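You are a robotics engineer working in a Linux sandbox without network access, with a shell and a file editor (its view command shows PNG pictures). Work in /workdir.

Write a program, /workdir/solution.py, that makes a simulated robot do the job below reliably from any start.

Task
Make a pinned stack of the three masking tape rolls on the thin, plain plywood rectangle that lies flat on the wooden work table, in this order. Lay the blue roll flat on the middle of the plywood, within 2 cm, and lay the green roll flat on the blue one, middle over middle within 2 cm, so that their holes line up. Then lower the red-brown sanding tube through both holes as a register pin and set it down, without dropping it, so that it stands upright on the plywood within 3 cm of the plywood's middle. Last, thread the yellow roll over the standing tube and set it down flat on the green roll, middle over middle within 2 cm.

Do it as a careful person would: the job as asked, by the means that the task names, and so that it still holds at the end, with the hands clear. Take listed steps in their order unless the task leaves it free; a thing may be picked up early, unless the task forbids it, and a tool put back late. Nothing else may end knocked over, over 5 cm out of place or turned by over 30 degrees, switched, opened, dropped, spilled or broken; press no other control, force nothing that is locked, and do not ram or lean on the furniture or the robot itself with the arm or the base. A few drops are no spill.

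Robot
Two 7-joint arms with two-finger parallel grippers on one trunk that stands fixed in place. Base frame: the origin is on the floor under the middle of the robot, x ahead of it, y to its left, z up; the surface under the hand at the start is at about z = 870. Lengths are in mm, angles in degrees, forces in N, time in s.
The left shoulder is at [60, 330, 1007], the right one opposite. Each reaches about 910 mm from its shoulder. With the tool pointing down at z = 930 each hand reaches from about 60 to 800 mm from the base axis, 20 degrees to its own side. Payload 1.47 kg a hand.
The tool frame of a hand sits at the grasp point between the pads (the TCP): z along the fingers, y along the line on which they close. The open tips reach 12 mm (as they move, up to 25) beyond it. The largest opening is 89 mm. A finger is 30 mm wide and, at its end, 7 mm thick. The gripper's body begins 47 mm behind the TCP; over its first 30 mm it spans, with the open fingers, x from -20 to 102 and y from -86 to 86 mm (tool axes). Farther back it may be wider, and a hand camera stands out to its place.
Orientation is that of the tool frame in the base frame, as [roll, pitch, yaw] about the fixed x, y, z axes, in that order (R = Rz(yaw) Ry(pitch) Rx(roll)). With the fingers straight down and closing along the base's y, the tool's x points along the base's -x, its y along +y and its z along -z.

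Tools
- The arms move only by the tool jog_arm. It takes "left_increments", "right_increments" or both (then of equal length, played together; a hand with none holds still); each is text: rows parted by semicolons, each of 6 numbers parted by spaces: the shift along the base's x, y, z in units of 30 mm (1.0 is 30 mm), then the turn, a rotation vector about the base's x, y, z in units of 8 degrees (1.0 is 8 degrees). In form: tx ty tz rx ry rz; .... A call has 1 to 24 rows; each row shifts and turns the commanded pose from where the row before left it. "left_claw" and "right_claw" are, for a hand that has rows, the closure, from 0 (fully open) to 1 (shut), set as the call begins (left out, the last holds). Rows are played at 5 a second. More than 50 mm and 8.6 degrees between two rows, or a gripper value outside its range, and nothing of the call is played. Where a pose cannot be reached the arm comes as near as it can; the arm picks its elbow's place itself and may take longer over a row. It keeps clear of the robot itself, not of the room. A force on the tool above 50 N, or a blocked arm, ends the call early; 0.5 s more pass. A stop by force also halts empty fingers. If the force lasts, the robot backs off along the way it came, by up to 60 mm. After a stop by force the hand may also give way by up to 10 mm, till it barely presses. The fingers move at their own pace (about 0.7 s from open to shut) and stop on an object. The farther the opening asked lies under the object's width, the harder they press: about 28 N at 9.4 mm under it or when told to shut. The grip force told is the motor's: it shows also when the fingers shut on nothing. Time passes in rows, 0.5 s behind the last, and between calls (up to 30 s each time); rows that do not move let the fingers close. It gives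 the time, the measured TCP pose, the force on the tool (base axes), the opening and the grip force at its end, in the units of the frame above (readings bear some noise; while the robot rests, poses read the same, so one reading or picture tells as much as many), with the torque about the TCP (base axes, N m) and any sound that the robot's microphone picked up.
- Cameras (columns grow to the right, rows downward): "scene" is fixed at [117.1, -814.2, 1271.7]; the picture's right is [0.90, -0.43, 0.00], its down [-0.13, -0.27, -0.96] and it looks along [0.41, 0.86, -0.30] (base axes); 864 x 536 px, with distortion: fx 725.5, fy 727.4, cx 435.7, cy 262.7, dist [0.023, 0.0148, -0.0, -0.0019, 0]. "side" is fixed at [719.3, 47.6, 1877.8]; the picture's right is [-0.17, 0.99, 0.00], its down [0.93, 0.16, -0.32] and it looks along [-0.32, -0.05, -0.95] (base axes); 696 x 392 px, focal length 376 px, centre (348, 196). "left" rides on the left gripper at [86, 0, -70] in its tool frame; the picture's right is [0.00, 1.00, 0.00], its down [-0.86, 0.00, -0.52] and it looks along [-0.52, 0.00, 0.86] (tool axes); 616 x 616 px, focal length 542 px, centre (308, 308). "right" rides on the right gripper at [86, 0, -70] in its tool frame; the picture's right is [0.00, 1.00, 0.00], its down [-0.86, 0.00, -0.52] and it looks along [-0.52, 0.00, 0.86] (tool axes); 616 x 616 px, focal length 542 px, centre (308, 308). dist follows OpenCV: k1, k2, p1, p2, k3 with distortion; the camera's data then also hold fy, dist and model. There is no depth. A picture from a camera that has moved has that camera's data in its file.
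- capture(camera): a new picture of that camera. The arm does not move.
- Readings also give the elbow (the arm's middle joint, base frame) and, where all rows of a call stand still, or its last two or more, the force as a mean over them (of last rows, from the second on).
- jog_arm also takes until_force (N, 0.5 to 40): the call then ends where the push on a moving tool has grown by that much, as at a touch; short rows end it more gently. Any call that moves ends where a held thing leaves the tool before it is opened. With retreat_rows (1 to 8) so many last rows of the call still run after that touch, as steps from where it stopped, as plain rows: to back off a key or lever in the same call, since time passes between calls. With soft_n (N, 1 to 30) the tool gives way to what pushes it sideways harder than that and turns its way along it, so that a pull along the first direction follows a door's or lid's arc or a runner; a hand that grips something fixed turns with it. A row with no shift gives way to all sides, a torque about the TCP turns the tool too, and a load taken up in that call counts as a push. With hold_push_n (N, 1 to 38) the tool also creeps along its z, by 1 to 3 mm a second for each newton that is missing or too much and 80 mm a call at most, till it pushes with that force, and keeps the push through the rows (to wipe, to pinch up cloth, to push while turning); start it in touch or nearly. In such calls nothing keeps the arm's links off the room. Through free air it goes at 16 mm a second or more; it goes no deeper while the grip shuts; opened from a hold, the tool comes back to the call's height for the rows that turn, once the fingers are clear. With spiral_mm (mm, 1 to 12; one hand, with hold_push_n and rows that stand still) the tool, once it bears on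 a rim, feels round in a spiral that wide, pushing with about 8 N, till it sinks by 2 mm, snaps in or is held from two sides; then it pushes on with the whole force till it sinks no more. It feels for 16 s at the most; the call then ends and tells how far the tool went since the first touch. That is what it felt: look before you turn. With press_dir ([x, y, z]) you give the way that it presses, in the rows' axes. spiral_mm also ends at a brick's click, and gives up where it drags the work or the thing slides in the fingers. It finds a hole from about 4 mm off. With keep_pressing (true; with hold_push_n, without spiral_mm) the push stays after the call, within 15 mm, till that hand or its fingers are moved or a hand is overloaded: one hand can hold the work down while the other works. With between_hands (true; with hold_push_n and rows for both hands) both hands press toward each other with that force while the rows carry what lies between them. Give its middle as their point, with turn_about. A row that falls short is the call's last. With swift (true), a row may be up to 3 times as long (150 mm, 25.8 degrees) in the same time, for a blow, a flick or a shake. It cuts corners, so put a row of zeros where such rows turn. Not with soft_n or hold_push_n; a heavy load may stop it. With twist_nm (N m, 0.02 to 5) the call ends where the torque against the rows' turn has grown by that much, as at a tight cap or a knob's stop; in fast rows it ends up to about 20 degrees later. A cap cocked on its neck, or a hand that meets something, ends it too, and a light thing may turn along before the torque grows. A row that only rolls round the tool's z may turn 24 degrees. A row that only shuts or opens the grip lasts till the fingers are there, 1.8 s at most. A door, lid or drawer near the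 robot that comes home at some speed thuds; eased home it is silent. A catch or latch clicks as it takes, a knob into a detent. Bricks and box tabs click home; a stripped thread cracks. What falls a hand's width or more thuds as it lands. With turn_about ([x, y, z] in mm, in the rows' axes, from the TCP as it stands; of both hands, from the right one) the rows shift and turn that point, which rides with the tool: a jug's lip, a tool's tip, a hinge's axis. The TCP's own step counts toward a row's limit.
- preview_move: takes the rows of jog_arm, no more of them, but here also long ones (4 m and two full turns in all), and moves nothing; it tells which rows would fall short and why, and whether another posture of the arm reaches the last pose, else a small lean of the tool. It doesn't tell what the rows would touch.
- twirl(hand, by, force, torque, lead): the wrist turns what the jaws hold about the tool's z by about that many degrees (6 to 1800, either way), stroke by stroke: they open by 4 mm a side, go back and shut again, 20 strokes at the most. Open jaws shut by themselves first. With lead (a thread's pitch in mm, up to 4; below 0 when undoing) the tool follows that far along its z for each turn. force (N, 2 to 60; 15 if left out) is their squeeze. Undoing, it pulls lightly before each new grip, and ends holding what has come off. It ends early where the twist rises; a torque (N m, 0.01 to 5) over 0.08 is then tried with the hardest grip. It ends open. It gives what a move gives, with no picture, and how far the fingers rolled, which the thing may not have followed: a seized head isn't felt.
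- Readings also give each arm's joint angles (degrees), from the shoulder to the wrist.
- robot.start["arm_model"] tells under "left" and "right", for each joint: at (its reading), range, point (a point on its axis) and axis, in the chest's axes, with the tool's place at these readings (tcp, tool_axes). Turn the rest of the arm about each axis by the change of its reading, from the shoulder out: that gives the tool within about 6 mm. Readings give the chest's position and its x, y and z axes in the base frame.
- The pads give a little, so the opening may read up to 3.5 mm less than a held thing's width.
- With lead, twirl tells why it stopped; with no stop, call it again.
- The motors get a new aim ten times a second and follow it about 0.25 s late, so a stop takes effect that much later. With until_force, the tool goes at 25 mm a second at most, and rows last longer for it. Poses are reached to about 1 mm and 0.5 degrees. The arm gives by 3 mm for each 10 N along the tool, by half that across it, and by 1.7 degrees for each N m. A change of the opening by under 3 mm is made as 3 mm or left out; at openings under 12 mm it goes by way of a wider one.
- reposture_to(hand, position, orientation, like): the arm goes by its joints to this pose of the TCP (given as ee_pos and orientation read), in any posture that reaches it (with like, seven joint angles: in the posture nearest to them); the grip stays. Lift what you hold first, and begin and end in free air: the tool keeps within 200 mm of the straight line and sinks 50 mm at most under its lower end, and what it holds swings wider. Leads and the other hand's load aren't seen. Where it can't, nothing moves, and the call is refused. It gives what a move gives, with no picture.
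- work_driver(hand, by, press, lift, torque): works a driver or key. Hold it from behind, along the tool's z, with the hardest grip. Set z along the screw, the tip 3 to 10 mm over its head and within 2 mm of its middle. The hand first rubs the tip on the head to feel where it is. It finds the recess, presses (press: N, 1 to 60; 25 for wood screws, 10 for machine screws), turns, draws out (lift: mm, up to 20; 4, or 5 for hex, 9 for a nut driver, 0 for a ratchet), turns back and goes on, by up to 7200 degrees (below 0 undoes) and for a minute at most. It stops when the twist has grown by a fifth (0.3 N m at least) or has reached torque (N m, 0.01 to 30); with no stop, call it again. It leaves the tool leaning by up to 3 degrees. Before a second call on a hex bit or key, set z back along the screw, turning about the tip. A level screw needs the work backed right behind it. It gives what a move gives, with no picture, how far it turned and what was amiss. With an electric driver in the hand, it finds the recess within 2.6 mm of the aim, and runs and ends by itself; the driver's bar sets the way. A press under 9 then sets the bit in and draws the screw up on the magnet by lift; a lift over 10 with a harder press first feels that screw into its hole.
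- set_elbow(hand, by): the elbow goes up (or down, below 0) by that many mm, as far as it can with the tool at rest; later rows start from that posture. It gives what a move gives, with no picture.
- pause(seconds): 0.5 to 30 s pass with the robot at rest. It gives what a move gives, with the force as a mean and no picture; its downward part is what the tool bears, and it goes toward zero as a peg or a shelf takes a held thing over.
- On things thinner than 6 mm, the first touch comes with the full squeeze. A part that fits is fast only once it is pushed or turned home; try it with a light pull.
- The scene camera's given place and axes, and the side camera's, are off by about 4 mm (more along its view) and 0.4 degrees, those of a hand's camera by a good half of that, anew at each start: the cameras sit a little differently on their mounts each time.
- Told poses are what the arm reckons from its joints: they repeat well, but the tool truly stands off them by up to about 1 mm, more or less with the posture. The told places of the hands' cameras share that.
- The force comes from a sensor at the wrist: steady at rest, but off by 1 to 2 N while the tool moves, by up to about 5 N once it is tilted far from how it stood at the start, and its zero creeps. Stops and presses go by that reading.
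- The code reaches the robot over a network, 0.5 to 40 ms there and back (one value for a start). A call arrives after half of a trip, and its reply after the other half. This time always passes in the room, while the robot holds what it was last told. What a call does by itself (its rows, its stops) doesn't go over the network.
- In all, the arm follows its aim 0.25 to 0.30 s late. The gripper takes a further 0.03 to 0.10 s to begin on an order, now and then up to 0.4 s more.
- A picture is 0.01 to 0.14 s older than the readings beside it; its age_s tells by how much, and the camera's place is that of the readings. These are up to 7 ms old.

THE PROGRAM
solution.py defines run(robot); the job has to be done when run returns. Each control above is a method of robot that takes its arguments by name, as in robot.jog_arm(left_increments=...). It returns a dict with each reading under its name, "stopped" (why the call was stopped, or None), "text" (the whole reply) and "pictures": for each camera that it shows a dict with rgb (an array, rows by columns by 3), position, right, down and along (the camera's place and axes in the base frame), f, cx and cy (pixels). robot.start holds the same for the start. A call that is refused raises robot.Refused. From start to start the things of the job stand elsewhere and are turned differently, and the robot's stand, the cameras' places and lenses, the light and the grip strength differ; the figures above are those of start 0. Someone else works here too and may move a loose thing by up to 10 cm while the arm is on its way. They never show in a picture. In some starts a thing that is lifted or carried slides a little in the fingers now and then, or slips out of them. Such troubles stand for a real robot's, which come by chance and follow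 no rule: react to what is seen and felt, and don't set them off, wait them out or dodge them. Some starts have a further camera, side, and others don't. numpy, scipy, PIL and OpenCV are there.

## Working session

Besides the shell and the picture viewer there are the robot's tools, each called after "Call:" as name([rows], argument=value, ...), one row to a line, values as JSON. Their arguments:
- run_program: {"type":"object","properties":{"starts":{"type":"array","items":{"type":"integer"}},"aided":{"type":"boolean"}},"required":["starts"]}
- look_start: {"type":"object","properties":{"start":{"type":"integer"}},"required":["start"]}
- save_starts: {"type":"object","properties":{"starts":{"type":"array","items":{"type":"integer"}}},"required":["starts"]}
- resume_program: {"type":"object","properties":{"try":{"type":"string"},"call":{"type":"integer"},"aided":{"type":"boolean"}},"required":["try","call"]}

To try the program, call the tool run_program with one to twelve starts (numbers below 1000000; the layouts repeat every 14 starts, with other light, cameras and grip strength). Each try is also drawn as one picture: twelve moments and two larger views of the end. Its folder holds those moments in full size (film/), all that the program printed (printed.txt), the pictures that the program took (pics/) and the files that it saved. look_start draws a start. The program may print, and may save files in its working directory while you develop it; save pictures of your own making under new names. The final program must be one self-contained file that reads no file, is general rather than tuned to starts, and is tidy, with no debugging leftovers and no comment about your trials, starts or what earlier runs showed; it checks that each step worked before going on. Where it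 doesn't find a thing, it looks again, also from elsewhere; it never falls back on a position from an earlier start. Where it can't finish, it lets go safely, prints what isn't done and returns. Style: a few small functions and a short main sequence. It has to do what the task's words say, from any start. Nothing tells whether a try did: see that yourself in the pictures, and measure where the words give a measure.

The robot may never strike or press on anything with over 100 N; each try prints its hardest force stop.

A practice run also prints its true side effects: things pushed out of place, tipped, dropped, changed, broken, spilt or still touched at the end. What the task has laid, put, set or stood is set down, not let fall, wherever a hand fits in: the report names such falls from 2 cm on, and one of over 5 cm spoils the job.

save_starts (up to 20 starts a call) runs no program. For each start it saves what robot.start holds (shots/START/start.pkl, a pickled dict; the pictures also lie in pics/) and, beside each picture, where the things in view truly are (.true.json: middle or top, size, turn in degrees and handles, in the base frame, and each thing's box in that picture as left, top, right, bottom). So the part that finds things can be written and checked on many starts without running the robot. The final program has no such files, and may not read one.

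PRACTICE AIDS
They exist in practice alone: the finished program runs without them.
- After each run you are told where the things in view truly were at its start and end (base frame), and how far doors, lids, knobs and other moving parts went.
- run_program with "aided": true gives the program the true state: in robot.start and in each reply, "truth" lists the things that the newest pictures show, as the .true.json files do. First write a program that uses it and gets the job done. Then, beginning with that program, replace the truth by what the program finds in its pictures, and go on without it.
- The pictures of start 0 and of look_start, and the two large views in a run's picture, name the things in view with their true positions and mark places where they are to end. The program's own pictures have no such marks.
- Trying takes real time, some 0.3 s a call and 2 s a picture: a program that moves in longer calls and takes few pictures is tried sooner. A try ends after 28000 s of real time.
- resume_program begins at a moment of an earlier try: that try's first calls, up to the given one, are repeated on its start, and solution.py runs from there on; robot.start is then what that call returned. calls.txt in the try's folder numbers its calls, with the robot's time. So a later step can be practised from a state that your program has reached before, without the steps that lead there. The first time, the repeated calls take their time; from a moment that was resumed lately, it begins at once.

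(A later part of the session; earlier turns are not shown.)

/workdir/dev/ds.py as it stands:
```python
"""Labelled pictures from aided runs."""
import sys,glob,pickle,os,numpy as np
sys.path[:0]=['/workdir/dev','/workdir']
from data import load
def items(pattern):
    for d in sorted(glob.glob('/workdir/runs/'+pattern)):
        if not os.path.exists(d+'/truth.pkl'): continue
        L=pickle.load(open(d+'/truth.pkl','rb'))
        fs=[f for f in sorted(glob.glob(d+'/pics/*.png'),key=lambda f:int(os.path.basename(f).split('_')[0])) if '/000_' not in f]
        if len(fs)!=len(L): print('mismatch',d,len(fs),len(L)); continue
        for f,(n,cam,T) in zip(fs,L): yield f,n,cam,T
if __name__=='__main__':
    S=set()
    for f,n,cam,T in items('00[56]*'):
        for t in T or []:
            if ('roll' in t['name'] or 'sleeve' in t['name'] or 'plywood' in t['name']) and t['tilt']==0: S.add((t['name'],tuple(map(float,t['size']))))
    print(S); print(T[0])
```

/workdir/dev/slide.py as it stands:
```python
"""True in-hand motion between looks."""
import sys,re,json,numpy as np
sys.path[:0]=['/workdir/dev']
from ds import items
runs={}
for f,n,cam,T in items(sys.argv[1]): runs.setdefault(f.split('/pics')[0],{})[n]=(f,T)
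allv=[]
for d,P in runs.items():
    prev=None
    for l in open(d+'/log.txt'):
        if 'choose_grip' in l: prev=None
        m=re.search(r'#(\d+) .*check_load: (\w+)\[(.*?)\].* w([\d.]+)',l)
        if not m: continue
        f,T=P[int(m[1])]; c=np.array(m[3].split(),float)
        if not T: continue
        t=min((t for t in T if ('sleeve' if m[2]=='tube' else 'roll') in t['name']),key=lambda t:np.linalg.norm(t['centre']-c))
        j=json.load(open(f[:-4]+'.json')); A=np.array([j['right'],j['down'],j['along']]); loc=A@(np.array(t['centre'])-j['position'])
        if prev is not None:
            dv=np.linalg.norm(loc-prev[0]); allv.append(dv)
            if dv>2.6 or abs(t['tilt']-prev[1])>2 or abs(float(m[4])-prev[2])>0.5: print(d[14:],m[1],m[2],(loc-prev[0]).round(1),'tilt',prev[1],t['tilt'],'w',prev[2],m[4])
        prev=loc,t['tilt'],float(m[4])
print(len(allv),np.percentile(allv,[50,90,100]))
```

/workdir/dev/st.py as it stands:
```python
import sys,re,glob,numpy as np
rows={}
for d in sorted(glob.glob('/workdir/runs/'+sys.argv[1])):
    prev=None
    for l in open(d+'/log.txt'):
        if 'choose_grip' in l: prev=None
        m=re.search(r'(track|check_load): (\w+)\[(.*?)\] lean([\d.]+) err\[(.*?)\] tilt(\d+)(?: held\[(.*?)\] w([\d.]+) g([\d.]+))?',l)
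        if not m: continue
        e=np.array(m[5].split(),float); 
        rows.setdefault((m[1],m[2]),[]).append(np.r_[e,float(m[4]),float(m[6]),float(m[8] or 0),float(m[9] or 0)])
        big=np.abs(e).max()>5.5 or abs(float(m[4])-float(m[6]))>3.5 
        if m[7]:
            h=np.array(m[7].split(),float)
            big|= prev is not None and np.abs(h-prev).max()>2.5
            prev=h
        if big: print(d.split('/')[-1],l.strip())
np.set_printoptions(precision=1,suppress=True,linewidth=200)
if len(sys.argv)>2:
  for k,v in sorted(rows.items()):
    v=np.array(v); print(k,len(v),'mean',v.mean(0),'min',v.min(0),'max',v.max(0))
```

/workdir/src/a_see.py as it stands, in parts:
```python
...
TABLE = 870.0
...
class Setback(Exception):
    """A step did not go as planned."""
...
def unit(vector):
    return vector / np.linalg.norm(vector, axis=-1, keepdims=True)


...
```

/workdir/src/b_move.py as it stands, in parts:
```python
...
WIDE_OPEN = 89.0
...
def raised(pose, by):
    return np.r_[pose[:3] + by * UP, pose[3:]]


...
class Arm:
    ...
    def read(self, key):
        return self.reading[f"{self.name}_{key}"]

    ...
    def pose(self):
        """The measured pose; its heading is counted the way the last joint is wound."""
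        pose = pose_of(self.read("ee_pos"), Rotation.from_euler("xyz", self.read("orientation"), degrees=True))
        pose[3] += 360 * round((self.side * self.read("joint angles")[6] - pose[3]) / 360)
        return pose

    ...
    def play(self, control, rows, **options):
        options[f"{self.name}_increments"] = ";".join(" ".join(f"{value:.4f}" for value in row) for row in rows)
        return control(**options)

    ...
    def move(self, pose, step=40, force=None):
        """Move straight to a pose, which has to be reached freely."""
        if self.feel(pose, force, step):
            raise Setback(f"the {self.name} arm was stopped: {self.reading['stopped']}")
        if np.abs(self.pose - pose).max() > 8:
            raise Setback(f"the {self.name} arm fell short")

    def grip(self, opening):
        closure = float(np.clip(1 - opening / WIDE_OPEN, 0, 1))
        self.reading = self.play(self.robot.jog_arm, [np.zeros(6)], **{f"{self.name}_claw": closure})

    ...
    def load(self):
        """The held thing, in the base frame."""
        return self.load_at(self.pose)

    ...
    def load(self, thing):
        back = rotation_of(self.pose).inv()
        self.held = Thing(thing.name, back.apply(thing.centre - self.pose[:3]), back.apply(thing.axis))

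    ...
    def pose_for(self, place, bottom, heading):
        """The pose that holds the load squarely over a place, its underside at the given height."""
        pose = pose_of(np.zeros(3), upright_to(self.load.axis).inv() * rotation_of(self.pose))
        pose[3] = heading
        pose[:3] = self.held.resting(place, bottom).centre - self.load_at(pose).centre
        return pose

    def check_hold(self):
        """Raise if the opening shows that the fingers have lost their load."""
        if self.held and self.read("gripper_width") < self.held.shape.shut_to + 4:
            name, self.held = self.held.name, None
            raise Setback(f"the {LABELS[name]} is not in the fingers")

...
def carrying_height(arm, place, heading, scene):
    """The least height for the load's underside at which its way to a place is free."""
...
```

```bash
cd /workdir; cat src/b_move.py; cat src/z_debug.py
```

```text
# ---------------------------------------------------------------- moving
# A hand's pose is [x, y, z, heading, pitch, roll]. With all angles at zero the fingers point
# down and the camera is on their far side; a negative pitch swings the fingertips forward.

FINGERS_DOWN = Rotation.from_euler("x", 180, degrees=True)
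WIDE_OPEN = 89.0


def rotation_of(pose):
    return Rotation.from_euler("ZYX", pose[3:], degrees=True) * FINGERS_DOWN


def pose_of(position, rotation):
    return np.r_[position, (rotation * FINGERS_DOWN).as_euler("ZYX", degrees=True)]


def raised(pose, by):
    return np.r_[pose[:3] + by * UP, pose[3:]]


def backed_off(pose, by=55):
    return np.r_[pose[:3] - by * rotation_of(pose).apply(UP), pose[3:]]


class Arm:
    """One arm, with its gripper, its camera and the thing that it holds."""

    def __init__(self, robot, name):
        self.robot, self.name, self.reading = robot, name, robot.start
        self.side = 1 if name == "left" else -1
        self.shoulder = np.array([60.0, 330.0 * self.side, 1007.0])
        self.cast = None  # the camera's colour cast
        self.held = None  # in the tool's frame

    def read(self, key):
        return self.reading[f"{self.name}_{key}"]

    @property
    def pose(self):
        """The measured pose; its heading is counted the way the last joint is wound."""
        pose = pose_of(self.read("ee_pos"), Rotation.from_euler("xyz", self.read("orientation"), degrees=True))
        pose[3] += 360 * round((self.side * self.read("joint angles")[6] - pose[3]) / 360)
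        return pose

    def rows(self, poses, step, turn):
        path = [self.pose]
        for pose in poses:
            shift, swing = np.linalg.norm((pose - path[-1]).reshape(2, 3), axis=1)
            path += list(np.linspace(path[-1], pose, 2 + int(max(shift / step, swing / turn)))[1:])
        return [np.r_[(b[:3] - a[:3]) / 30, (rotation_of(b) * rotation_of(a).inv()).as_rotvec(degrees=True) / 8]
                for a, b in zip(path, path[1:])]

    def play(self, control, rows, **options):
        options[f"{self.name}_increments"] = ";".join(" ".join(f"{value:.4f}" for value in row) for row in rows)
        return control(**options)

    def reaches(self, *poses):
        try:
            return "fall short" not in self.play(self.robot.preview_move, self.rows(poses, 120, 25)[:24])["text"]
        except self.robot.Refused:
            return False

    def feel(self, pose, force, step=5):
        """Move straight to a pose; tells whether a touch of that force ended the move."""
        rows = self.rows([pose], step, 6)
        for first in range(0, len(rows), 24):
            self.reading = self.play(self.robot.jog_arm, rows[first:first + 24],
                                     **({"until_force": force} if force else {}))
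            if self.reading["stopped"]:
                self.check_hold()
                return True
        return False

    def move(self, pose, step=40, force=None):
        """Move straight to a pose, which has to be reached freely."""
        if self.feel(pose, force, step):
            raise Setback(f"the {self.name} arm was stopped: {self.reading['stopped']}")
        if np.abs(self.pose - pose).max() > 8:
            raise Setback(f"the {self.name} arm fell short")

    def grip(self, opening):
        closure = float(np.clip(1 - opening / WIDE_OPEN, 0, 1))
        self.reading = self.play(self.robot.jog_arm, [np.zeros(6)], **{f"{self.name}_claw": closure})

    def look(self):
        self.reading = self.robot.pause(seconds=0.5)
        view = View(self.robot.capture(camera=self.name)["pictures"][self.name], self.cast)
        self.cast = view.cast
        return view

    def go_up(self, x, y):
        """Rise clear of the table and go to a place from which the camera overlooks it."""
        if self.pose[2] < CLUTTER_TOP + 40:
            self.feel(raised(self.pose, CLUTTER_TOP + 50 - self.pose[2]), None, 25)
        self.feel(np.array([x, y, TABLE + 470, 0, -40, 0]), None, 40)
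        if self.read("gripper_width") < WIDE_OPEN - 5:
            self.grip(WIDE_OPEN)

    @property
    def load(self):
        """The held thing, in the base frame."""
        return self.load_at(self.pose)

    @load.setter
    def load(self, thing):
        back = rotation_of(self.pose).inv()
        self.held = Thing(thing.name, back.apply(thing.centre - self.pose[:3]), back.apply(thing.axis))

    def load_at(self, pose):
        turn = rotation_of(pose)
        return Thing(self.held.name, pose[:3] + turn.apply(self.held.centre), turn.apply(self.held.axis))

    def pose_for(self, place, bottom, heading):
        """The pose that holds the load squarely over a place, its underside at the given height."""
        pose = pose_of(np.zeros(3), upright_to(self.load.axis).inv() * rotation_of(self.pose))
        pose[3] = heading
        pose[:3] = self.held.resting(place, bottom).centre - self.load_at(pose).centre
        return pose

    def check_hold(self):
        """Raise if the opening shows that the fingers have lost their load."""
        if self.held and self.read("gripper_width") < self.held.shape.shut_to + 4:
            name, self.held = self.held.name, None
            raise Setback(f"the {LABELS[name]} is not in the fingers")

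    def check_load(self):
        """Look at the load, which may have slid in the fingers; gives the view."""
        view = self.look()
        self.check_hold()
        load = fit(view, self.load) or fit(view, self.load, rise=5) or fit(view, self.load, rise=8, lean=8)
        if not load:
            raise Setback(f"the {LABELS[self.held.name]} is not held as it should be")
        self.load = load
        return view

    def wrist_at(self, pose):
        """About where the middle of the wrist is with the hand at a pose."""
        along = rotation_of(pose).apply(UP)
        behind = pose[:3] - 247 * along
        inward = self.shoulder - behind
        return behind + 76 * unit(inward - (inward @ along) * along)

    def balls(self, pose, opening):
        """The hand and wrist as balls (x, y, z, radius)."""
        pad = opening / 2
        half = [(x, pad + 3.5, z, 4) for x in (-11, 0, 11) for z in (20, 8, -4)]
        half += [(0, pad + 8, 8, 6), (0, pad + 8, -6, 6), (0, pad + 11, -21, 10), (0, pad + 24, -34, 9),
                 (0, pad + 38, -46, 10), (0, 27, -70, 27), (0, 18, -115, 34)]
        balls = np.array([(x, sign * y, z, radius) for x, y, z, radius in half for sign in (1, -1)]
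                         + [(0, 0, -70, 27), (-42, 0, -100, 24), (88, 0, -80, 20), (0, 0, -170, 45),
                            (0, 0, -240, 50)], float)
        balls[:, :3] = pose[:3] + rotation_of(pose).apply(balls[:, :3])
        return np.vstack([balls, np.r_[self.wrist_at(pose), 55]])


# ---------------------------------------------------------------- planning

Grip = namedtuple("Grip", "heading tilt side end")

TUBE_SHIFT = np.array([7.0, 0.0, 0.0])  # these two leave room for a finger between
THREAD_SHIFT = 11.0                     # the tube and the wall of the yellow roll


def opening_for(thing):
    return thing.shape.wall + 25


def grasp_pose(thing, grip):
    """The pose that takes a roll by its wall, or the tube near one end.

    The hand is tilted about the line on which it closes, so the pads stay flat on the thing.
    """
    tilt = np.radians(grip.tilt)
    if thing.name == "tube":
        offset = [-16 * np.sin(tilt), 0, TUBE.height / 2 - 25 + 16 * np.cos(tilt)]
    else:  # the fingers' lowest corner stays 5 mm over the roll's underside
        offset = [-7, 44 * grip.side, 5 - ROLL.height / 2 + 15 * np.sin(tilt) + 25 * np.cos(tilt)]
    axis = thing.axis * grip.end
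    slant = np.degrees(np.arctan2(axis[1], axis[0])) if thing.lean > 45 else 0
    frame = upright_to(axis) * Rotation.from_euler("z", slant + grip.heading, degrees=True)
    return pose_of(thing.centre + frame.apply(offset), frame * rotation_of([0, 0, 0, 0, -grip.tilt, 0]))


def awkwardness(arm, pose, opening, name, scene):
    """How strained and how cramped a hand would be at a pose; infinite if it can't be there."""
    outward = pose[:3] - arm.shoulder
    twist = pose[3] - np.degrees(np.arctan2(outward[1], outward[0]))
    stretch = np.linalg.norm(arm.wrist_at(pose) - arm.shoulder)
    if abs(twist) > 125 or stretch > 640:
        return np.inf
    balls = arm.balls(pose, opening)
    to_things = scene.thing_gaps(balls, name)
    if to_things.min() < 0 or (balls[:, 2] - balls[:, 3]).min() < TABLE + 1:
        return np.inf
    cramped = np.sum(np.clip(20 - np.r_[to_things, scene.clutter_gaps(balls)], 0, None) ** 2) / 150
    return (cramped + (twist / 50) ** 2 + (max(0, stretch - 590) / 20) ** 2 + (max(0, 300 - stretch) / 50) ** 2
            + stretch / 400)


def choose_grip(arms, thing, scene, failed):
    """The easiest reachable grip on a thing, away from those that have failed."""
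    tilts = (38, 48) if thing.name == "yellow" else (20, 30, 38, 48, 60)
    sides = (0,) if thing.name == "tube" else (1, -1)
    ends = (1, -1) if thing.lean > 60 else (np.sign(thing.axis[2]),)
    options = []
    for grip in (Grip(*values) for values in product(range(-180, 180, 15), tilts, sides, ends)):
        pose = grasp_pose(thing, grip)
        tried = sum(np.abs(pose - other).max() < 25 for other in failed)
        options += [(awkwardness(arm, pose, opening_for(thing), thing.name, scene)
                     + (grip.tilt / 30) ** 2 + 3 * tried + 2 * (thing.name == "yellow" and grip.side == arm.side),
                     arm, grip, pose) for arm in arms]
    for cost, arm, grip, pose in sorted(options, key=lambda option: option[0])[:40]:
        if cost < np.inf and arm.reaches(raised(backed_off(pose), 90), backed_off(pose), pose, raised(pose, 60)):
            return arm, grip
    raise Setback(f"no hand can get at the {LABELS[thing.name]}")


def target(arm, heading, scene):
    """Where the middle of an arm's load belongs in the stack."""
    name = arm.held.name
    if name == "blue":
        return scene.sheet
    if name == "green":
        return scene.things["blue"].centre
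    if name == "tube":
        return scene.things["green"].centre + TUBE_SHIFT
    pose = arm.pose_for(scene.sheet, SEATS[name], heading)
    inward = unit((scene.sheet - pose[:3]) * [1, 1, 0])
    forward = np.array([np.cos(np.radians(heading)), np.sin(np.radians(heading)), 0])
    return scene.things["tube"].centre - THREAD_SHIFT * unit(inward + 0.5 * forward)


def carrying_height(arm, place, heading, scene):
    """The least height for the load's underside at which its way to a place is free."""
    for height in (TABLE + 50, TABLE + 75, TABLE + 100):
        way = np.linspace(arm.pose_for(arm.load.centre, height, arm.pose[3]), arm.pose_for(place, height, heading), 25)
        balls = np.vstack([np.vstack([arm.balls(pose, arm.read("gripper_width")), arm.load_at(pose).balls()])
                           for pose in way])
        if min(scene.thing_gaps(balls, arm.held.name).min(), scene.clutter_gaps(balls).min()) > 14:
            return height
    return CLUTTER_TOP + 5


def choose_heading(arm, place_at, bottom, scene):
    """The easiest reachable heading for setting the load down."""
    options = []
    for heading in range(-150, 151, 10):
        place = place_at(heading)
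        pose = arm.pose_for(place, bottom, heading)
        cost = awkwardness(arm, raised(pose, 5), arm.read("gripper_width"), arm.held.name, scene)
        if arm.held.name == "yellow" and bottom == SEATS["yellow"]:
            cost += (apart(place, scene.things["green"].centre) / 5) ** 2
        options.append((cost + ((heading - arm.pose[3]) / 120) ** 2, heading, pose))
    for cost, heading, pose in sorted(options, key=lambda option: option[0]):
        if cost < np.inf and arm.reaches(raised(pose, CLUTTER_TOP - bottom), pose, backed_off(pose)):
            return heading
    raise Setback(f"the {LABELS[arm.held.name]} cannot be brought to its place with this grip")


# ---------------------------------------------------------------- the job

RESTS_ON = {"blue": (), "green": ("blue",), "tube": ("green",), "yellow": ("tube",)}
LOOKOUTS = [(400, 0), (350, 120), (350, -120), (540, 100), (540, -100)]  # x, and y midway between the hands
ROUNDS = 16


def pick_up(arm, thing, grip, scene):
    """Come down on a thing, looking again on the way, grip it and lift it off."""
    arm.grip(opening_for(thing))
    arm.move(raised(backed_off(grasp_pose(thing, grip)), 90))
    thing = scene.track(arm.look(), thing)
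    arm.move(backed_off(grasp_pose(thing, grip)), step=5, force=8)
    thing = scene.track(arm.look(), thing)
    pose = grasp_pose(thing, grip)
    if arm.feel(pose, force=6, step=4) and np.linalg.norm((arm.pose - pose)[:3]) > 7:
        raise Setback(f"the fingers met something on their way to the {LABELS[thing.name]}")
    arm.grip(thing.shape.shut_to)
    arm.load = thing._replace(axis=thing.axis * grip.end)
    arm.check_hold()
    arm.move(raised(arm.pose, 25), step=10)
    arm.check_load()


def carry(arm, place, heading, scene):
    height = carrying_height(arm, place, heading, scene)
    start = arm.pose_for(arm.load.centre, height, arm.pose[3])
    arm.move(raised(arm.pose, max(start[2] - arm.pose[2], height - arm.load.bottom)), step=20)
    arm.move(arm.pose_for(place, height, heading), step=25)
    return height


def lower_until_borne(arm, bottom):
    """Lower the load till something bears it, which should be at the given height."""
    touched = arm.feel(raised(arm.pose, bottom - 10 - arm.load.bottom), force=4, step=1.6)
    if not touched or arm.load.bottom > bottom + 8:
        raise Setback(f"the {LABELS[arm.held.name]} did not come to rest where it should")


def release(arm):
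    arm.held = None
    arm.grip(arm.read("gripper_width") + 9)
    arm.move(backed_off(arm.pose), step=8)


def add_to_stack(arm, scene):
    """Bring the load over the stack, line it up by sight at each height and set it down."""
    name = arm.held.name
    heading = choose_heading(arm, lambda option: target(arm, option, scene), SEATS[name], scene)
    height = carry(arm, target(arm, heading, scene), heading, scene)
    stack_top = max([SEATS[name]] + [scene.things[other].bottom + scene.things[other].shape.height
                                     for other in RESTS_ON[name]])
    for bottom in sorted({min(height, stack_top + 14), SEATS[name] + 14}, reverse=True):
        view = arm.check_load()
        for other in RESTS_ON[name]:
            scene.track(view, scene.things[other])
        place = target(arm, heading, scene)
        arm.move(arm.pose_for(place, arm.load.bottom, heading), step=5, force=5)
        arm.move(arm.pose_for(place, bottom, heading), step=5, force=5)
    arm.check_load()
    lower_until_borne(arm, SEATS[name])
    release(arm)


def set_aside(arm, place, scene):
    heading = choose_heading(arm, lambda option: place, TABLE, scene)
    carry(arm, place, heading, scene)
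    arm.move(arm.pose_for(place, TABLE + 14, heading), step=5, force=5)
    lower_until_borne(arm, TABLE)
    release(arm)


def let_go_safely(arm, place, scene):
    """Free the hand after a setback: a load goes to a free place, or else down where it is."""
    with suppress(Setback):
        if arm.held:
            set_aside(arm, place, scene)
    with suppress(Setback):
        if arm.held:
            arm.feel(raised(arm.pose, TABLE - 10 - arm.load.bottom), force=4, step=3)
    with suppress(Setback):
        if arm.pose[2] < CLUTTER_TOP + 40:
            release(arm)


def survey(arms, earlier):
    """Look over the table, from further places too while something is missing."""
    scene, lookouts = Scene(earlier), LOOKOUTS
    if earlier:  # first with one camera over the plywood
        x, y, _ = earlier.sheet
        lookouts = [(min(x + 50, 400), y - np.copysign(max(abs(y), 110), y))] + LOOKOUTS
    for x, shift in lookouts:
        for arm in arms:
            arm.go_up(x, shift + 170 * arm.side)
        scene.add([arm.look() for arm in arms])
        if len(scene.things) == len(SEATS):
            break
    for arm in arms:
        arm.go_up(350, 300 * arm.side)
    return scene


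def is_in_place(name, scene):
    thing = scene.seen.get(name)
    if not thing or thing.lean > 0 or abs(thing.bottom - SEATS[name]) > 1:
        return False
    below = scene.seen.get({"green": "blue", "yellow": "green"}.get(name))
    return apart(thing.centre, below.centre if below else scene.sheet) < (24 if name == "tube" else 16)


def in_the_way(to_do, scene):
    """The last thing of the open steps that lies at the stack or on the next thing."""
    first = scene.things[to_do[0]]
    for thing in filter(None, map(scene.things.get, reversed(to_do[1:]))):
        on_first = thing.bottom > first.centre[2] and apart(thing.centre, first.centre) < 100
        if on_first or apart(thing.centre, scene.sheet) < thing.shape.radius + ROLL.radius + 15:
            return thing
    return None


def transfer(arms, thing, to_stack, scene, failed):
    """Take a thing to the stack, or else aside; tells whether it was set down there."""
    arm, grip = choose_grip(arms, thing, scene, failed)
    try:
        pick_up(arm, thing, grip, scene)
        if to_stack:
            add_to_stack(arm, scene)
        else:
            set_aside(arm, scene.free_place(thing), scene)
        return True
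    except (Setback, arm.robot.Refused) as setback:
        print(f"Setback: {setback}.")
        failed.append(grasp_pose(thing, grip))
        let_go_safely(arm, scene.free_place(thing), scene)
        return False


def run(robot):
    arms = [Arm(robot, "left"), Arm(robot, "right")]
    scene, laid, failed = None, set(), []
    for rounds_left in range(ROUNDS, -1, -1):
        scene = survey(arms, scene)
        to_do = list(dropwhile(lambda name: name in laid and is_in_place(name, scene), SEATS))
        if not to_do or not rounds_left or to_do[0] not in scene.things:
            break
        laid -= set(to_do)
        obstacle = in_the_way(to_do, scene)
        try:
            if transfer(arms, obstacle or scene.things[to_do[0]], not obstacle, scene, failed) and not obstacle:
                laid.add(to_do[0])
        except Setback as setback:
            print(f"Setback: {setback}.")
            break
    print(f"Not done: {', '.join(LABELS[name] for name in to_do)}." if to_do else "The stack is complete.")


# ---- development logging (not part of the final program)
import pickle as _pk, time as _tm
_run = run
_LOG = []
def _f(v, n=1): return '[' + ' '.join(f'{x:.{n}f}' for x in np.ravel(v)) + ']'
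class _Robot:
    def __init__(s, r): s.r = r; s.start = r.start; s.Refused = r.Refused; s.truth = r.start.get('truth'); s.n = 0; s.clock = 0; s.pic = 0; s.elbow = {'left': [0, 0, 9999], 'right': [0, 0, 9999]}
    def __getattr__(s, k):
        def call(**kw):
            out = getattr(s.r, k)(**kw); s.n += 1
            s.clock = out.get('clock', s.clock)
            if out.get('truth') and k == 'capture': s.truth = out['truth']
            if k == 'capture': _LOG.append((s.n, kw['camera'], out.get('truth')))
            for a in ('left', 'right'):
                if a + '_elbow' in out and out[a + '_elbow'][2] < s.elbow[a][2]: s.elbow[a] = out[a + '_elbow']
            if k == 'preview_move':
                if 'short' in out['text']: print('   preview:', out['text'][:110])
            elif out.get('stopped'):
                a = 'left' if 'left_increments' in kw else 'right'
                print(f'   #{s.n} t{s.clock} stopped:', out['stopped'][:75], 'F', out[a + '_wrist_force'], 'w', out[a + '_gripper_width'], [l for l in out['text'].split('\n') if 'sound' in l])
            elif 'sound' in out.get('text', ''): print(f'   #{s.n} t{s.clock}', [l for l in out['text'].split('\n') if 'sound' in l])
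            return out
        return call
_R = [None]
def _err(th):
    T = _R[0].truth
    if not T or th is None: return ''
    c = [t for t in T if ('sleeve' if th.name == 'tube' else 'roll') in t['name']]
    if not c: return ''
    t = min(c, key=lambda t: np.linalg.norm(t['centre'] - th.centre))
    return f" err{_f(th.centre - t['centre'])} tilt{t['tilt']}"
def _s(th): return 'None' if th is None else f'{th.name}{_f(th.centre, 0)} lean{th.lean:.1f}{_err(th)}'
def _wrap(owner, name, show):
    old = owner[name] if isinstance(owner, dict) else getattr(owner, name)
    def new(*a, **k):
        out = old(*a, **k); print(f'#{_R[0].n} t{_R[0].clock} {name}:', show(out, *a)); return out
    if isinstance(owner, dict): owner[name] = new
    else: setattr(owner, name, new)
def _sc(sc):
    return f'sheet {sc.sheet} {sc.sheet_score:.2f} views {len(sc.views)} ' + '; '.join(f'{t.name}{_f(t.centre, 0)}{t.lean:.0f}' for t in sc.things.values())
_wrap(globals(), 'survey', lambda sc, *a: _sc(sc))
_wrap(globals(), 'choose_grip', lambda o, arms, th, *a: f'{th.name} {o[0].name} {tuple(map(int, o[1]))}')
_wrap(globals(), 'choose_heading', lambda o, *a: o)
_wrap(globals(), 'carrying_height', lambda o, *a: o)
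_wrap(globals(), 'lower_until_borne', lambda o, arm, b: f'bottom-seat {arm.load.bottom - b:.1f} J{_f(arm.read("joint angles"), 0)}')
_wrap(Scene, 'track', lambda o, *a: _s(o))
_wrap(Arm, 'check_load', lambda o, arm: f'{_s(arm.load)} held{_f(arm.held.centre)} w{arm.read("gripper_width")} g{arm.read("grip_force")}')
def run(robot):
    _R[0] = _Robot(robot)
    import io, contextlib, traceback
    buf = io.StringIO()
    try:
        with contextlib.redirect_stdout(buf):
            try: _run(_R[0])
            except Exception: traceback.print_exc(file=buf); raise
    finally:
        buf.write(f'# lowest elbows {_R[0].elbow}\n')
        open('log.txt', 'w').write(buf.getvalue()); _pk.dump(_LOG, open('truth.pkl', 'wb'))
        print('\n'.join(l for l in buf.getvalue().split('\n') if l and l[0] not in '# '))
```

```bash
cd /workdir; python3 dev/slide.py '007*' | tail -70; cat dev/lg.sh; dev/lg.sh 007_start1212 | head -70
```

```text
007_start1212 89 green [ 1.  -0.7 -0.1] tilt 0 1 w 16.5 15.9
120 [0.76910085 1.17855976 1.50706942]
#!/bin/bash
# condensed log
for d in "$@"; do echo "== $d"; grep -v 'carrying_height\|force on the tool changed\|check_load\|track:' runs/$d/log.txt | sed 's/ t[0-9.]* / /; s/survey: //; s/choose_//; s/lower_until_borne/down/' | cut -c1-190; done
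== 007_start1212
#10 sheet [448.   64.2 876. ] 0.84 views 2 yellow[686 178 882]0; tube[552 231 925]0; green[618 18 882]0; blue[659 -153 882]0
#11 grip: blue right (30, 20, 1, 1)
#24 heading: 50
#33 down: bottom-seat -0.4 J[41 6 9 127 -2 26 2]
#45 sheet [450.  63. 876.] 0.75 views 2 yellow[686 178 882]0; tube[552 231 925]0; green[619 17 882]0; blue[445 67 888]0
#46 grip: green left (-30, 20, -1, 1)
Setback: the green roll is not in the fingers.
#67 sheet [450.   63.8 876. ] 0.74 views 2 yellow[686 179 882]0; tube[553 231 925]0; green[655 -63 882]0; blue[445 67 888]0
#68 grip: green right (30, 20, 1, 1)
#81 heading: 50
#90 down: bottom-seat -0.6 J[42 5 8 125 -1 31 1]
#102 sheet [448.   64.9 876. ] 0.81 views 2 yellow[687 179 882]0; tube[553 231 925]0; green[445 68 912]0; blue[445 67 888]0
#103 grip: tube right (75, 30, 0, 1)
#116 heading: 50
#129 down: bottom-seat -0.0 J[49 -1 -4 130 6 22 -10]
#141 sheet [450.   64.2 876. ] 0.82 views 2 yellow[687 178 882]0; tube[452 70 931]0; green[445 68 912]0; blue[445 67 888]0
#142 grip: yellow left (0, 38, -1, 1)
#155 heading: -30
#168 down: bottom-seat -0.7 J[20 -17 21 152 -13 7 25]
#180 sheet [450.   62.9 876. ] 0.82 views 2 yellow[443 61 936]0; tube[452 69 931]0; green[445 68 912]0; blue[445 67 888]0
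The stack is complete.
# lowest elbows {'left': [-117.1, 371.0, 1241.8], 'right': [214.0, -176.0, 1210.0]}
```

```bash
cd /workdir; cat dev/slide.py; sed -n '/#46/,/#67/p' runs/007_start1212/log.txt | cut -c1-230; ls runs/007_start1212; cat runs/007_start1212/calls.txt | sed -n 44,62p | cut -c1-200
```

```text
"""True in-hand motion between looks."""
import sys,re,json,numpy as np
sys.path[:0]=['/workdir/dev']
from ds import items
runs={}
for f,n,cam,T in items(sys.argv[1]): runs.setdefault(f.split('/pics')[0],{})[n]=(f,T)
allv=[]
for d,P in runs.items():
    prev=None
    for l in open(d+'/log.txt'):
        if 'choose_grip' in l: prev=None
        m=re.search(r'#(\d+) .*check_load: (\w+)\[(.*?)\].* w([\d.]+)',l)
        if not m: continue
        f,T=P[int(m[1])]; c=np.array(m[3].split(),float)
        if not T: continue
        t=min((t for t in T if ('sleeve' if m[2]=='tube' else 'roll') in t['name']),key=lambda t:np.linalg.norm(t['centre']-c))
        j=json.load(open(f[:-4]+'.json')); A=np.array([j['right'],j['down'],j['along']]); loc=A@(np.array(t['centre'])-j['position'])
        if prev is not None:
            dv=np.linalg.norm(loc-prev[0]); allv.append(dv)
            if dv>2.6 or abs(t['tilt']-prev[1])>2 or abs(float(m[4])-prev[2])>0.5: print(d[14:],m[1],m[2],(loc-prev[0]).round(1),'tilt',prev[1],t['tilt'],'w',prev[2],m[4])
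        prev=loc,t['tilt'],float(m[4])
print(len(allv),np.percentile(allv,[50,90,100]))
#46 t74.0 choose_grip: green left (-30, 20, -1, 1)
#50 t80.5 track: green[619 17 882] lean0.0 err[-1.4 2.7 0.0] tilt0
#53 t86.9 track: green[618 17 882] lean0.0 err[-1.5 2.5 0.0] tilt0
Setback: the green roll is not in the fingers.
#67 t110.7 survey: sheet [450.   63.8 876. ] 0.74 views 2 yellow[686 179 882]0; tube[553 231 925]0; green[655 -63 882]0; blue[445 67 888]0
calls.txt
film
film.png
log.txt
pics
printed.txt
solution.py
truth.pkl
44 72.7 s jog_arm
45 74.0 s jog_arm
46 74.1 s preview_move
47 75.5 s jog_arm
48 79.5 s jog_arm
49 80.5 s pause
50 80.5 s capture
51 85.8 s jog_arm
52 86.9 s pause
53 86.9 s capture
54 90.4 s jog_arm
55 91.6 s jog_arm
56 92.5 s jog_arm
57 94.5 s jog_arm
58 95.9 s jog_arm
59 98.6 s jog_arm
60 100.0 s jog_arm
61 101.3 s jog_arm
62 102.3 s pause
```

```bash
cd /workdir; grep -h Setback runs/00[4-7]*/log.txt | sort | uniq -c; python3 dev/st.py '007*' 1 | tail -40
```

```text
      4 Setback: the blue roll is no longer where it was.
      1 Setback: the fingers met something on their way to the blue roll.
      4 Setback: the green roll is no longer where it was.
      2 Setback: the green roll is not in the fingers.
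('check_load', 'blue') 36 mean [-0.   1.7 -0.4  0.2  0.5 17.2 25.8] min [-3.5 -1.  -1.5  0.   0.  13.2 20.6] max [ 3.7  5.3  1.1  0.4  2.  19.6 28.8]
('check_load', 'green') 36 mean [-0.4  0.1 -0.5  0.1  0.5 16.6 25.7] min [-2.4 -2.4 -1.6  0.   0.  13.1 20.5] max [ 1.6  3.7  0.6  0.5  2.  18.5 28.7]
('check_load', 'tube') 48 mean [ 0.5  0.9 -0.3  0.2  0.6 36.9 22. ] min [-2.5 -3.4 -1.4  0.   0.  35.2 16.9] max [ 3.7  4.3  0.6  0.6  1.  37.4 27.9]
('check_load', 'yellow') 48 mean [-0.3 -1.2 -0.2  0.2  0.6 17.5 25.7] min [-3.5 -3.7 -1.3  0.   0.  13.3 20.5] max [ 2.8  2.   0.7  0.5  1.  20.  28.4]
('track', 'blue') 39 mean [-0.1  1.3  0.   0.   0.   0.   0. ] min [-2.7 -2.7  0.   0.   0.   0.   0. ] max [3.8 5.  0.  0.  0.  0.  0. ]
('track', 'green') 52 mean [-0.3  0.6  0.   0.   0.   0.   0. ] min [-2.8 -2.4  0.   0.   0.   0.   0. ] max [3.1 4.4 0.  0.  0.  0.  0. ]
('track', 'tube') 48 mean [-0.6 -0.4  0.   0.   0.   0.   0. ] min [-3.9 -3.8  0.   0.   0.   0.   0. ] max [1.3 4.7 0.  0.  0.  0.  0. ]
('track', 'yellow') 24 mean [ 0.1 -0.6  0.   0.   0.   0.   0. ] min [-2.5 -2.5  0.   0.   0.   0.   0. ] max [2.3 2.4 0.  0.  0.  0.  0. ]
```

```bash
cd /workdir; cp src/a_see.py dev/a_see_v2.py; cp src/b_move.py dev/b_move_v2.py
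python3 - <<'E'
import re
p='src/b_move.py'; s=open(p).read()
s=s.replace('''                                     **({"until_force": force} if force else {}))
            if self.reading["stopped"]:
                self.check_hold()
                return True
''','''                                     **({"until_force": force} if force else {}))
            self.check_hold()
            if self.reading["stopped"]:
                return True
''')
open(p,'w').write(s)
E
cat > src/y_fault.py <<'E'


# ---- development only: drop each thing once on its way, to exercise the recovery
_DROP = __DROP__
_rng = [None]
_carry = carry
def carry(arm, place, heading, scene):
    name = arm.held.name
    if name not in _DROP: return _carry(arm, place, heading, scene)
    if _rng[0] is None: _rng[0] = np.random.default_rng(int(abs(sum(arm.robot.start['pictures']['scene']['position'])) * 10))
    f = min(1.0, _rng[0].uniform(*_DROP.pop(name)))
    height = carrying_height(arm, place, heading, scene)
    start = arm.pose_for(arm.load.centre, height, arm.pose[3])
    arm.move(raised(arm.pose, max(start[2] - arm.pose[2], height - arm.load.bottom)), step=20)
    a, b = arm.pose, arm.pose_for(place, height, heading)
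    arm.move(a + f * (b - a), step=25)
    print(f'DROP {name} at {f:.2f} centre {arm.load.centre.round()} bottom {arm.load.bottom - TABLE:.0f}')
    w = arm.read('gripper_width')
    rows = [np.r_[unit((b - a)[:3] + 1e-6) * 0.5, 0, 0, 0]] * 2 if f < 0.9 else [np.zeros(6)]
    arm.reading = arm.play(arm.robot.jog_arm, rows, **{f'{arm.name}_claw': 1 - (w + 12) / WIDE_OPEN})
    arm.robot.pause(seconds=0.5)
    arm.held = None
    arm.grip(w)
    raise Setback('dropped on purpose')
E
cat > build.sh <<'E'
#!/bin/bash
cd /workdir
if [ "$1" = final ]; then cat src/a_see.py src/b_move.py > solution.py
elif [ "$1" = fault ]; then (cat src/a_see.py src/b_move.py; sed "s/__DROP__/$2/" src/y_fault.py; cat src/z_debug.py) > solution.py
else cat src/a_see.py src/b_move.py src/z_debug.py > solution.py; fi
python3 -m py_compile solution.py && wc -l solution.py
E
./build.sh fault "{'blue':(0.3,0.9),'green':(0.5,0.9),'tube':(0.0,0.7),'yellow':(0.5,0.95)}"
```

```text
883 solution.py
```

Call:
run_program(starts=[20,21,22,23], aided=true)

```text
start 20: the program ran to its end; ended at 461 s after 323 calls; force stops 0; side effects: none; picture: runs/008_start20/film.png
truly, at the start (base frame, mm): masking tape roll middle [645.0, -127.0, 882.0], turned 4.0 degrees; plywood template middle [381.0, -136.0, 873.0], turned 16.0 degrees; masking tape roll middle [661.0, 10.0, 882.0], turned -96.0 degrees; sanding sleeve middle [551.0, 61.0, 925.0], turned 100.0 degrees; masking tape roll middle [668.0, 164.0, 882.0], turned 56.0 degrees; wide parts organizer second latch middle [363.0, 373.0, 963.0], turned to 0.0 degrees (shut 0.0, open 55.0); routing jig middle [395.0, -480.0, 895.0], turned 88.0 degrees; hold-down block middle [640.0, -300.0, 900.0], turned -100.0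 degrees; upper parts organizer second latch middle [395.0, 545.0, 1078.0], turned to 0.0 degrees (shut 0.0, open 55.0)
truly, at the end (base frame, mm): masking tape roll middle [378.0, -140.0, 888.0], turned -25.0 degrees; plywood template middle [381.0, -136.0, 873.0], turned 16.0 degrees; masking tape roll middle [377.0, -140.0, 912.0], turned -99.0 degrees; sanding sleeve middle [383.0, -139.0, 931.0], turned 91.0 degrees; masking tape roll middle [372.0, -140.0, 936.0], turned 17.0 degrees; upper parts organizer second latch middle [395.0, 545.0, 1078.0], turned to 0.0 degrees (shut 0.0, open 55.0); wide parts organizer second latch middle [363.0, 373.0, 963.0], turned to 0.0 degrees (shut 0.0, open 55.0)
truly, parts that move: wide parts organizer second latch turns from 0 (shut) to 55 (open) degrees: 0 at the start, 0 to 0 on the way, 0 at the end; upper parts organizer second latch turns from 0 (shut) to 55 (open) degrees: 0 at the start, 0 to 0 on the way, 0 at the end; work table left upper drawer slides from 0 (shut) to 320 (open) mm: 0 at the start, 0 to 0 on the way, 0 at the end; work table middle upper drawer slides from 0 (shut) to 320 (open) mm: 0 at the start, 0 to 0 on the way, 0 at the end; wide parts organizer lid turns from 0 (shut) to 110 (open) degrees: -0 at the start, -0 to -0 on the way, -0 at the end
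DROP blue at 0.39 centre [ 543. -129.  932.] bottom 50
Setback: dropped on purpose.
DROP green at 0.70 centre [462. -93. 957.] bottom 75
Setback: dropped on purpose.
DROP tube at 0.11 centre [531.  39. 999.] bottom 74
Setback: dropped on purpose.
DROP yellow at 0.52 centre [ 511.    9. 1017.] bottom 135
Setback: dropped on purpose.
Setback: the yellow roll did not come to rest where it should.
The stack is complete.

start 21: the program ran to its end; ended at 534 s after 358 calls; force stops 3, the hardest at 70 N; side effects: sanding sleeve tipped; sanding sleeve was dropped, not set down; picture: runs/008_start21/film.png
truly, at the start (base frame, mm): masking tape roll middle [697.0, -56.0, 882.0], turned 37.0 degrees; plywood template middle [309.0, 47.0, 873.0], turned 110.0 degrees; masking tape roll middle [524.0, 84.0, 882.0], turned -94.0 degrees; sanding sleeve middle [480.0, 272.0, 925.0], turned -145.0 degrees; masking tape roll middle [694.0, 153.0, 882.0], turned 134.0 degrees; routing jig middle [345.0, -430.0, 895.0], turned 88.0 degrees; hold-down block middle [590.0, -250.0, 900.0], turned -100.0 degrees; wide parts organizer second latch middle [313.0, 423.0, 963.0], turned to 0.0 degrees (shut 0.0, open 55.0); spring clamp middle [680.0, -309.0, 879.0], turned 170.0 degrees; hold-down block middle [675.0, -440.0, 900.0], turned 100.0 degrees; parts tub middle [700.0, -205.0, 895.0], turned 93.0 degrees; upper parts organizer second latch middle [345.0, 595.0, 1078.0], turned to 0.0 degrees (shut 0.0, open 55.0)
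truly, at the end (base frame, mm): masking tape roll middle [308.0, 51.0, 888.0], turned 18.0 degrees; plywood template middle [309.0, 47.0, 873.0], turned 111.0 degrees; masking tape roll middle [307.0, 52.0, 912.0], turned -160.0 degrees; sanding sleeve middle [368.0, 238.0, 889.0], turned 66.0 degrees; masking tape roll middle [694.0, 153.0, 882.0], turned 134.0 degrees; upper parts organizer second latch middle [345.0, 595.0, 1078.0], turned to 0.0 degrees (shut 0.0, open 55.0); wide parts organizer second latch middle [313.0, 423.0, 963.0], turned to 0.0 degrees (shut 0.0, open 55.0)
truly, parts that move: wide parts organizer second latch turns from 0 (shut) to 55 (open) degrees: 0 at the start, 0 to 0 on the way, 0 at the end; upper parts organizer second latch turns from 0 (shut) to 55 (open) degrees: 0 at the start, 0 to 0 on the way, 0 at the end; work table middle upper drawer slides from 0 (shut) to 320 (open) mm: 0 at the start, 0 to 0 on the way, 0 at the end; work table left upper drawer slides from 0 (shut) to 320 (open) mm: 0 at the start, 0 to 0 on the way, 0 at the end; wide parts organizer lid turns from 0 (shut) to 110 (open) degrees: -0 at the start, -0 to -0 on the way, -0 at the end; upper parts organizer lid turns from 0 (shut) to 110 (open) degrees: -0 at the start, -0 to -0 on the way, -0 at the end
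DROP blue at 0.77 centre [400.  25. 931.] bottom 49
Setback: dropped on purpose.
Setback: the green roll is no longer where it was.
DROP green at 0.62 centre [401.  48. 932.] bottom 49
Setback: dropped on purpose.
DROP tube at 0.16 centre [ 453.  239. 1060.] bottom 135
Setback: dropped on purpose.
Setback: the sanding tube is no longer where it was.
Setback: the sanding tube is no longer where it was.
Setback: the sanding tube is no longer where it was.
Setback: the sanding tube is no longer where it was.
Setback: the sanding tube is no longer where it was.
Setback: the sanding tube is no longer where it was.
Setback: the sanding tube is no longer where it was.
Setback: the sanding tube is no longer where it was.
Setback: the sanding tube is no longer where it was.
Setback: the sanding tube is no longer where it was.
Not done: sanding tube, yellow roll.

start 22: the program ran to its end; ended at 589 s after 394 calls; force stops 0; side effects: sanding sleeve tipped; picture: runs/008_start22/film.png
truly, at the start (base frame, mm): masking tape roll middle [655.0, -153.0, 882.0], turned -118.0 degrees; plywood template middle [449.0, 60.0, 873.0], turned -84.0 degrees; masking tape roll middle [620.0, 14.0, 882.0], turned -179.0 degrees; sanding sleeve middle [554.0, 228.0, 925.0], turned -89.0 degrees; masking tape roll middle [688.0, 175.0, 882.0], turned 121.0 degrees; routing jig middle [445.0, -480.0, 895.0], turned 88.0 degrees; wide parts organizer second latch middle [413.0, 373.0, 963.0], turned to 0.0 degrees (shut 0.0, open 55.0); upper parts organizer second latch middle [445.0, 545.0, 1078.0], turned to 0.0 degrees (shut 0.0, open 55.0); work table middle upper drawer middle [488.0, 190.0, 713.0], slid to 0.0 (shut 0.0, open 320.0); hold-down block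 middle [775.0, -490.0, 900.0], turned 100.0 degrees
truly, at the end (base frame, mm): masking tape roll middle [443.0, 55.0, 888.0], turned -98.0 degrees; plywood template middle [449.0, 60.0, 873.0], turned -84.0 degrees; masking tape roll middle [426.0, 51.0, 912.0], turned -173.0 degrees; sanding sleeve middle [411.0, 49.0, 927.0], turned -92.0 degrees; masking tape roll middle [652.0, 155.0, 882.0], turned 89.0 degrees; upper parts organizer second latch middle [445.0, 545.0, 1078.0], turned to 0.0 degrees (shut 0.0, open 55.0); wide parts organizer second latch middle [413.0, 373.0, 963.0], turned to 0.0 degrees (shut 0.0, open 55.0)
truly, parts that move: wide parts organizer second latch turns from 0 (shut) to 55 (open) degrees: 0 at the start, 0 to 0 on the way, 0 at the end; upper parts organizer second latch turns from 0 (shut) to 55 (open) degrees: 0 at the start, 0 to 0 on the way, 0 at the end; work table middle upper drawer slides from 0 (shut) to 320 (open) mm: 0 at the start, 0 to 0 on the way, 0 at the end; work table left upper drawer slides from 0 (shut) to 320 (open) mm: 0 at the start, 0 to 0 on the way, 0 at the end; work table left lower drawer slides from 0 (shut) to 320 (open) mm: 0 at the start, 0 to 0 on the way, 0 at the end; work table middle lower drawer slides from 0 (shut) to 320 (open) mm: 0 at the start, 0 to 0 on the way, 0 at the end; wide parts organizer lid turns from 0 (shut) to 110 (open) degrees: -0 at the start, -0 to -0 on the way, -0 at the end; upper parts organizer lid turns from 0 (shut) to 110 (open) degrees: -0 at the start, -0 to -0 on the way, -0 at the end
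DROP blue at 0.72 centre [507.  -1. 933.] bottom 51
Setback: dropped on purpose.
Setback: the green roll is no longer where it was.
DROP green at 0.86 centre [469.  37. 933.] bottom 50
Setback: dropped on purpose.
DROP tube at 0.41 centre [ 511.  157. 1060.] bottom 135
Setback: dropped on purpose.
DROP yellow at 0.75 centre [ 505.   81. 1018.] bottom 135
Setback: dropped on purpose.
Setback: the yellow roll is no longer where it was.
Setback: the sanding tube is no longer where it was.
Setback: the sanding tube is no longer where it was.
Setback: the sanding tube is no longer where it was.
Setback: the sanding tube is no longer where it was.
Setback: the sanding tube is no longer where it was.
Setback: the sanding tube is no longer where it was.
Not done: green roll, sanding tube, yellow roll.

start 23: the program ran to its end; ended at 455 s after 300 calls; force stops 0; side effects: none; picture: runs/008_start23/film.png
truly, at the start (base frame, mm): masking tape roll middle [751.0, -173.0, 882.0], turned 139.0 degrees; plywood template middle [374.0, -137.0, 873.0], turned -90.0 degrees; masking tape roll middle [706.0, -2.0, 882.0], turned -74.0 degrees; sanding sleeve middle [440.0, 117.0, 925.0], turned 109.0 degrees; masking tape roll middle [555.0, 77.0, 882.0], turned 9.0 degrees; wide parts organizer second latch middle [363.0, 273.0, 963.0], turned to 0.0 degrees (shut 0.0, open 55.0); upper parts organizer second latch middle [395.0, 445.0, 1078.0], turned to 0.0 degrees (shut 0.0, open 55.0); wide parts organizer lid middle [535.0, 450.0, 976.0], turned to -0.0 degrees (shut 0.0, open 110.0); wide parts organizer middle [536.0, 442.0, 918.0], turned -83.0 degrees; hold-down block middle [640.0, -400.0, 900.0], turned -100.0 degrees
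truly, at the end (base frame, mm): masking tape roll middle [377.0, -141.0, 888.0], turned 178.0 degrees; plywood template middle [374.0, -137.0, 873.0], turned -90.0 degrees; masking tape roll middle [377.0, -141.0, 912.0], turned -120.0 degrees; sanding sleeve middle [384.0, -142.0, 931.0], turned 93.0 degrees; masking tape roll middle [378.0, -133.0, 936.0], turned -41.0 degrees; upper parts organizer second latch middle [395.0, 445.0, 1078.0], turned to 0.0 degrees (shut 0.0, open 55.0); wide parts organizer second latch middle [363.0, 273.0, 963.0], turned to 0.0 degrees (shut 0.0, open 55.0); upper parts organizer first latch middle [374.0, 592.0, 1078.0], turned to 0.0 degrees (shut 0.0, open 55.0); upper parts organizer lid middle [575.0, 545.0, 1091.0], turned to -0.0 degrees (shut 0.0, open 110.0); wide parts organizer lid middle [535.0, 450.0, 976.0], turned to -0.0 degrees (shut 0.0, open 110.0)
truly, parts that move: wide parts organizer second latch turns from 0 (shut) to 55 (open) degrees: 0 at the start, 0 to 0 on the way, 0 at the end; upper parts organizer second latch turns from 0 (shut) to 55 (open) degrees: 0 at the start, 0 to 0 on the way, 0 at the end; wide parts organizer lid turns from 0 (shut) to 110 (open) degrees: -0 at the start, -0 to -0 on the way, -0 at the end; upper parts organizer first latch turns from 0 (shut) to 55 (open) degrees: 0 at the start, 0 to 0 on the way, 0 at the end; upper parts organizer lid turns from 0 (shut) to 110 (open) degrees: -0 at the start, -0 to -0 on the way, -0 at the end; work table middle upper drawer slides from 0 (shut) to 320 (open) mm: 0 at the start, 0 to 0 on the way, 0 at the end; work table left upper drawer slides from 0 (shut) to 320 (open) mm: 0 at the start, 0 to 0 on the way, 0 at the end
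DROP blue at 0.56 centre [ 540. -154.  932.] bottom 49
Setback: dropped on purpose.
Setback: the green roll is not in the fingers.
DROP green at 0.60 centre [541. -64. 933.] bottom 51
Setback: dropped on purpose.
DROP tube at 0.42 centre [ 416.    7. 1000.] bottom 75
Setback: dropped on purpose.
DROP yellow at 0.76 centre [ 423.  -86. 1018.] bottom 136
Setback: dropped on purpose.
The stack is complete.
```

```bash
cd /workdir; sed -n '/DROP tube/,$p' runs/008_start21/log.txt | grep -v carrying_h | sed 's/ t[0-9.]* / /' | cut -c1-220 | head -50
```

```text
DROP tube at 0.16 centre [ 453.  239. 1060.] bottom 135
Setback: dropped on purpose.
#190 survey: sheet [312.   51.5 876. ] 0.66 views 2 yellow[699 156 882]0; tube[372 231 950]41; green[308 55 912]0; blue[310 55 888]0
#191 choose_grip: tube right (45, 20, 0, 1)
Setback: the sanding tube is no longer where it was.
#204 survey: sheet [312.   52.2 876. ] 0.80 views 2 yellow[698 156 882]0; tube[373 228 947]40; green[308 55 912]0; blue[310 55 888]0
#205 choose_grip: tube right (15, 20, 0, 1)
Setback: the sanding tube is no longer where it was.
#218 survey: sheet [312.   51.5 876. ] 0.80 views 2 yellow[698 156 882]0; tube[372 229 948]40; green[308 55 912]0; blue[310 55 888]0
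#219 choose_grip: tube right (90, 20, 0, 1)
Setback: the sanding tube is no longer where it was.
   #225 stopped: stopped in row 13 (left hand): the force on the tool passed its limit at 67 F [-1.9, -1.1, 1.9] w 61.6 []
#232 survey: sheet [312.   50.7 876. ] 0.93 views 2 yellow[698 156 882]0; tube[372 221 970]36; green[308 55 912]0; blue[310 55 888]0
#233 choose_grip: tube right (30, 38, 0, 1)
Setback: the sanding tube is no longer where it was.
#246 survey: sheet [312.   52.1 876. ] 0.80 views 2 yellow[698 156 882]0; tube[372 229 947]40; green[308 55 912]0; blue[310 55 888]0
#247 choose_grip: tube right (60, 38, 0, 1)
Setback: the sanding tube is no longer where it was.
#260 survey: sheet [312.   51.2 876. ] 0.80 views 2 yellow[698 156 882]0; tube[373 228 949]39; green[308 55 912]0; blue[310 55 888]0
   preview: right hand would fall short: row 5, 6, 7, 8 (row 5: the arm would meet the other arm; short by 6.0 mm and 0.0 
   preview: right hand would fall short: row 6, 7, 8, 9 (row 6: the arm would meet the robot's body; short by 56.0 mm and 
#263 choose_grip: tube right (135, 20, 0, 1)
Setback: the sanding tube is no longer where it was.
#278 survey: sheet [312.   49.4 876. ] 0.54 views 2 yellow[698 155 882]0; tube[375 239 970]41; green[308 53 912]0; blue[310 55 888]0
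   preview: right hand would fall short: row 7, 8, 9 (row 7: the arm would meet the other arm; short by 76.0 mm and 0.0 de
   preview: right hand would fall short: row 6, 7, 8, 9 (row 6: the arm would meet the robot's body; short by 75.0 mm and 
#281 choose_grip: tube right (45, 20, 0, 1)
Setback: the sanding tube is no longer where it was.
   #287 stopped: stopped in row 10 (left hand): the force on the tool passed its limit at 70 F [-0.2, -0.8, -1.1] w 61.6 []
#294 survey: sheet [312.   50.5 876. ] 0.92 views 2 yellow[698 156 882]0; tube[374 215 984]33; green[308 55 912]0; blue[310 55 888]0
#295 choose_grip: tube right (60, 20, 0, 1)
Setback: the sanding tube is no longer where it was.
   #301 stopped: stopped in row 10 (left hand): the force on the tool passed its limit at 67 F [-1.7, -1.5, 2.2] w 61.6 []
#308 survey: sheet [310.   50.6 876. ] 0.94 views 2 yellow[698 156 882]0; tube[372 219 975]37; green[308 55 912]0; blue[310 55 888]0
#309 choose_grip: tube right (15, 20, 0, 1)
Setback: the sanding tube is no longer where it was.
#322 survey: sheet [312.   52.5 876. ] 0.78 views 2 yellow[698 156 882]0; tube[372 228 949]40; green[308 55 912]0; blue[310 55 888]0
   preview: right hand would fall short: row 6, 7, 8, 9 (row 6: the arm would meet the other arm; short by 62.0 mm and 4.0
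   preview: right hand would fall short: row 5, 6, 7, 8 (row 5: the arm would meet the other arm; short by 11.0 mm and 1.0
#325 choose_grip: tube right (-15, 20, 0, 1)
#329 track: tube[361 236 929] lean65.5 err[-6.8 -1.8 39.8] tilt90
Setback: the sanding tube is no longer where it was.
#358 survey: sheet [310.   44.7 876. ] 0.63 views 6 yellow[698 156 882]0; tube[372 229 946]40; green[306 51 912]0; blue[310 55 888]0
Not done: sanding tube, yellow roll.
# lowest elbows {'left': [-122.0, 356.0, 1241.0], 'right': [141.8, -84.1, 1153.1]}
```

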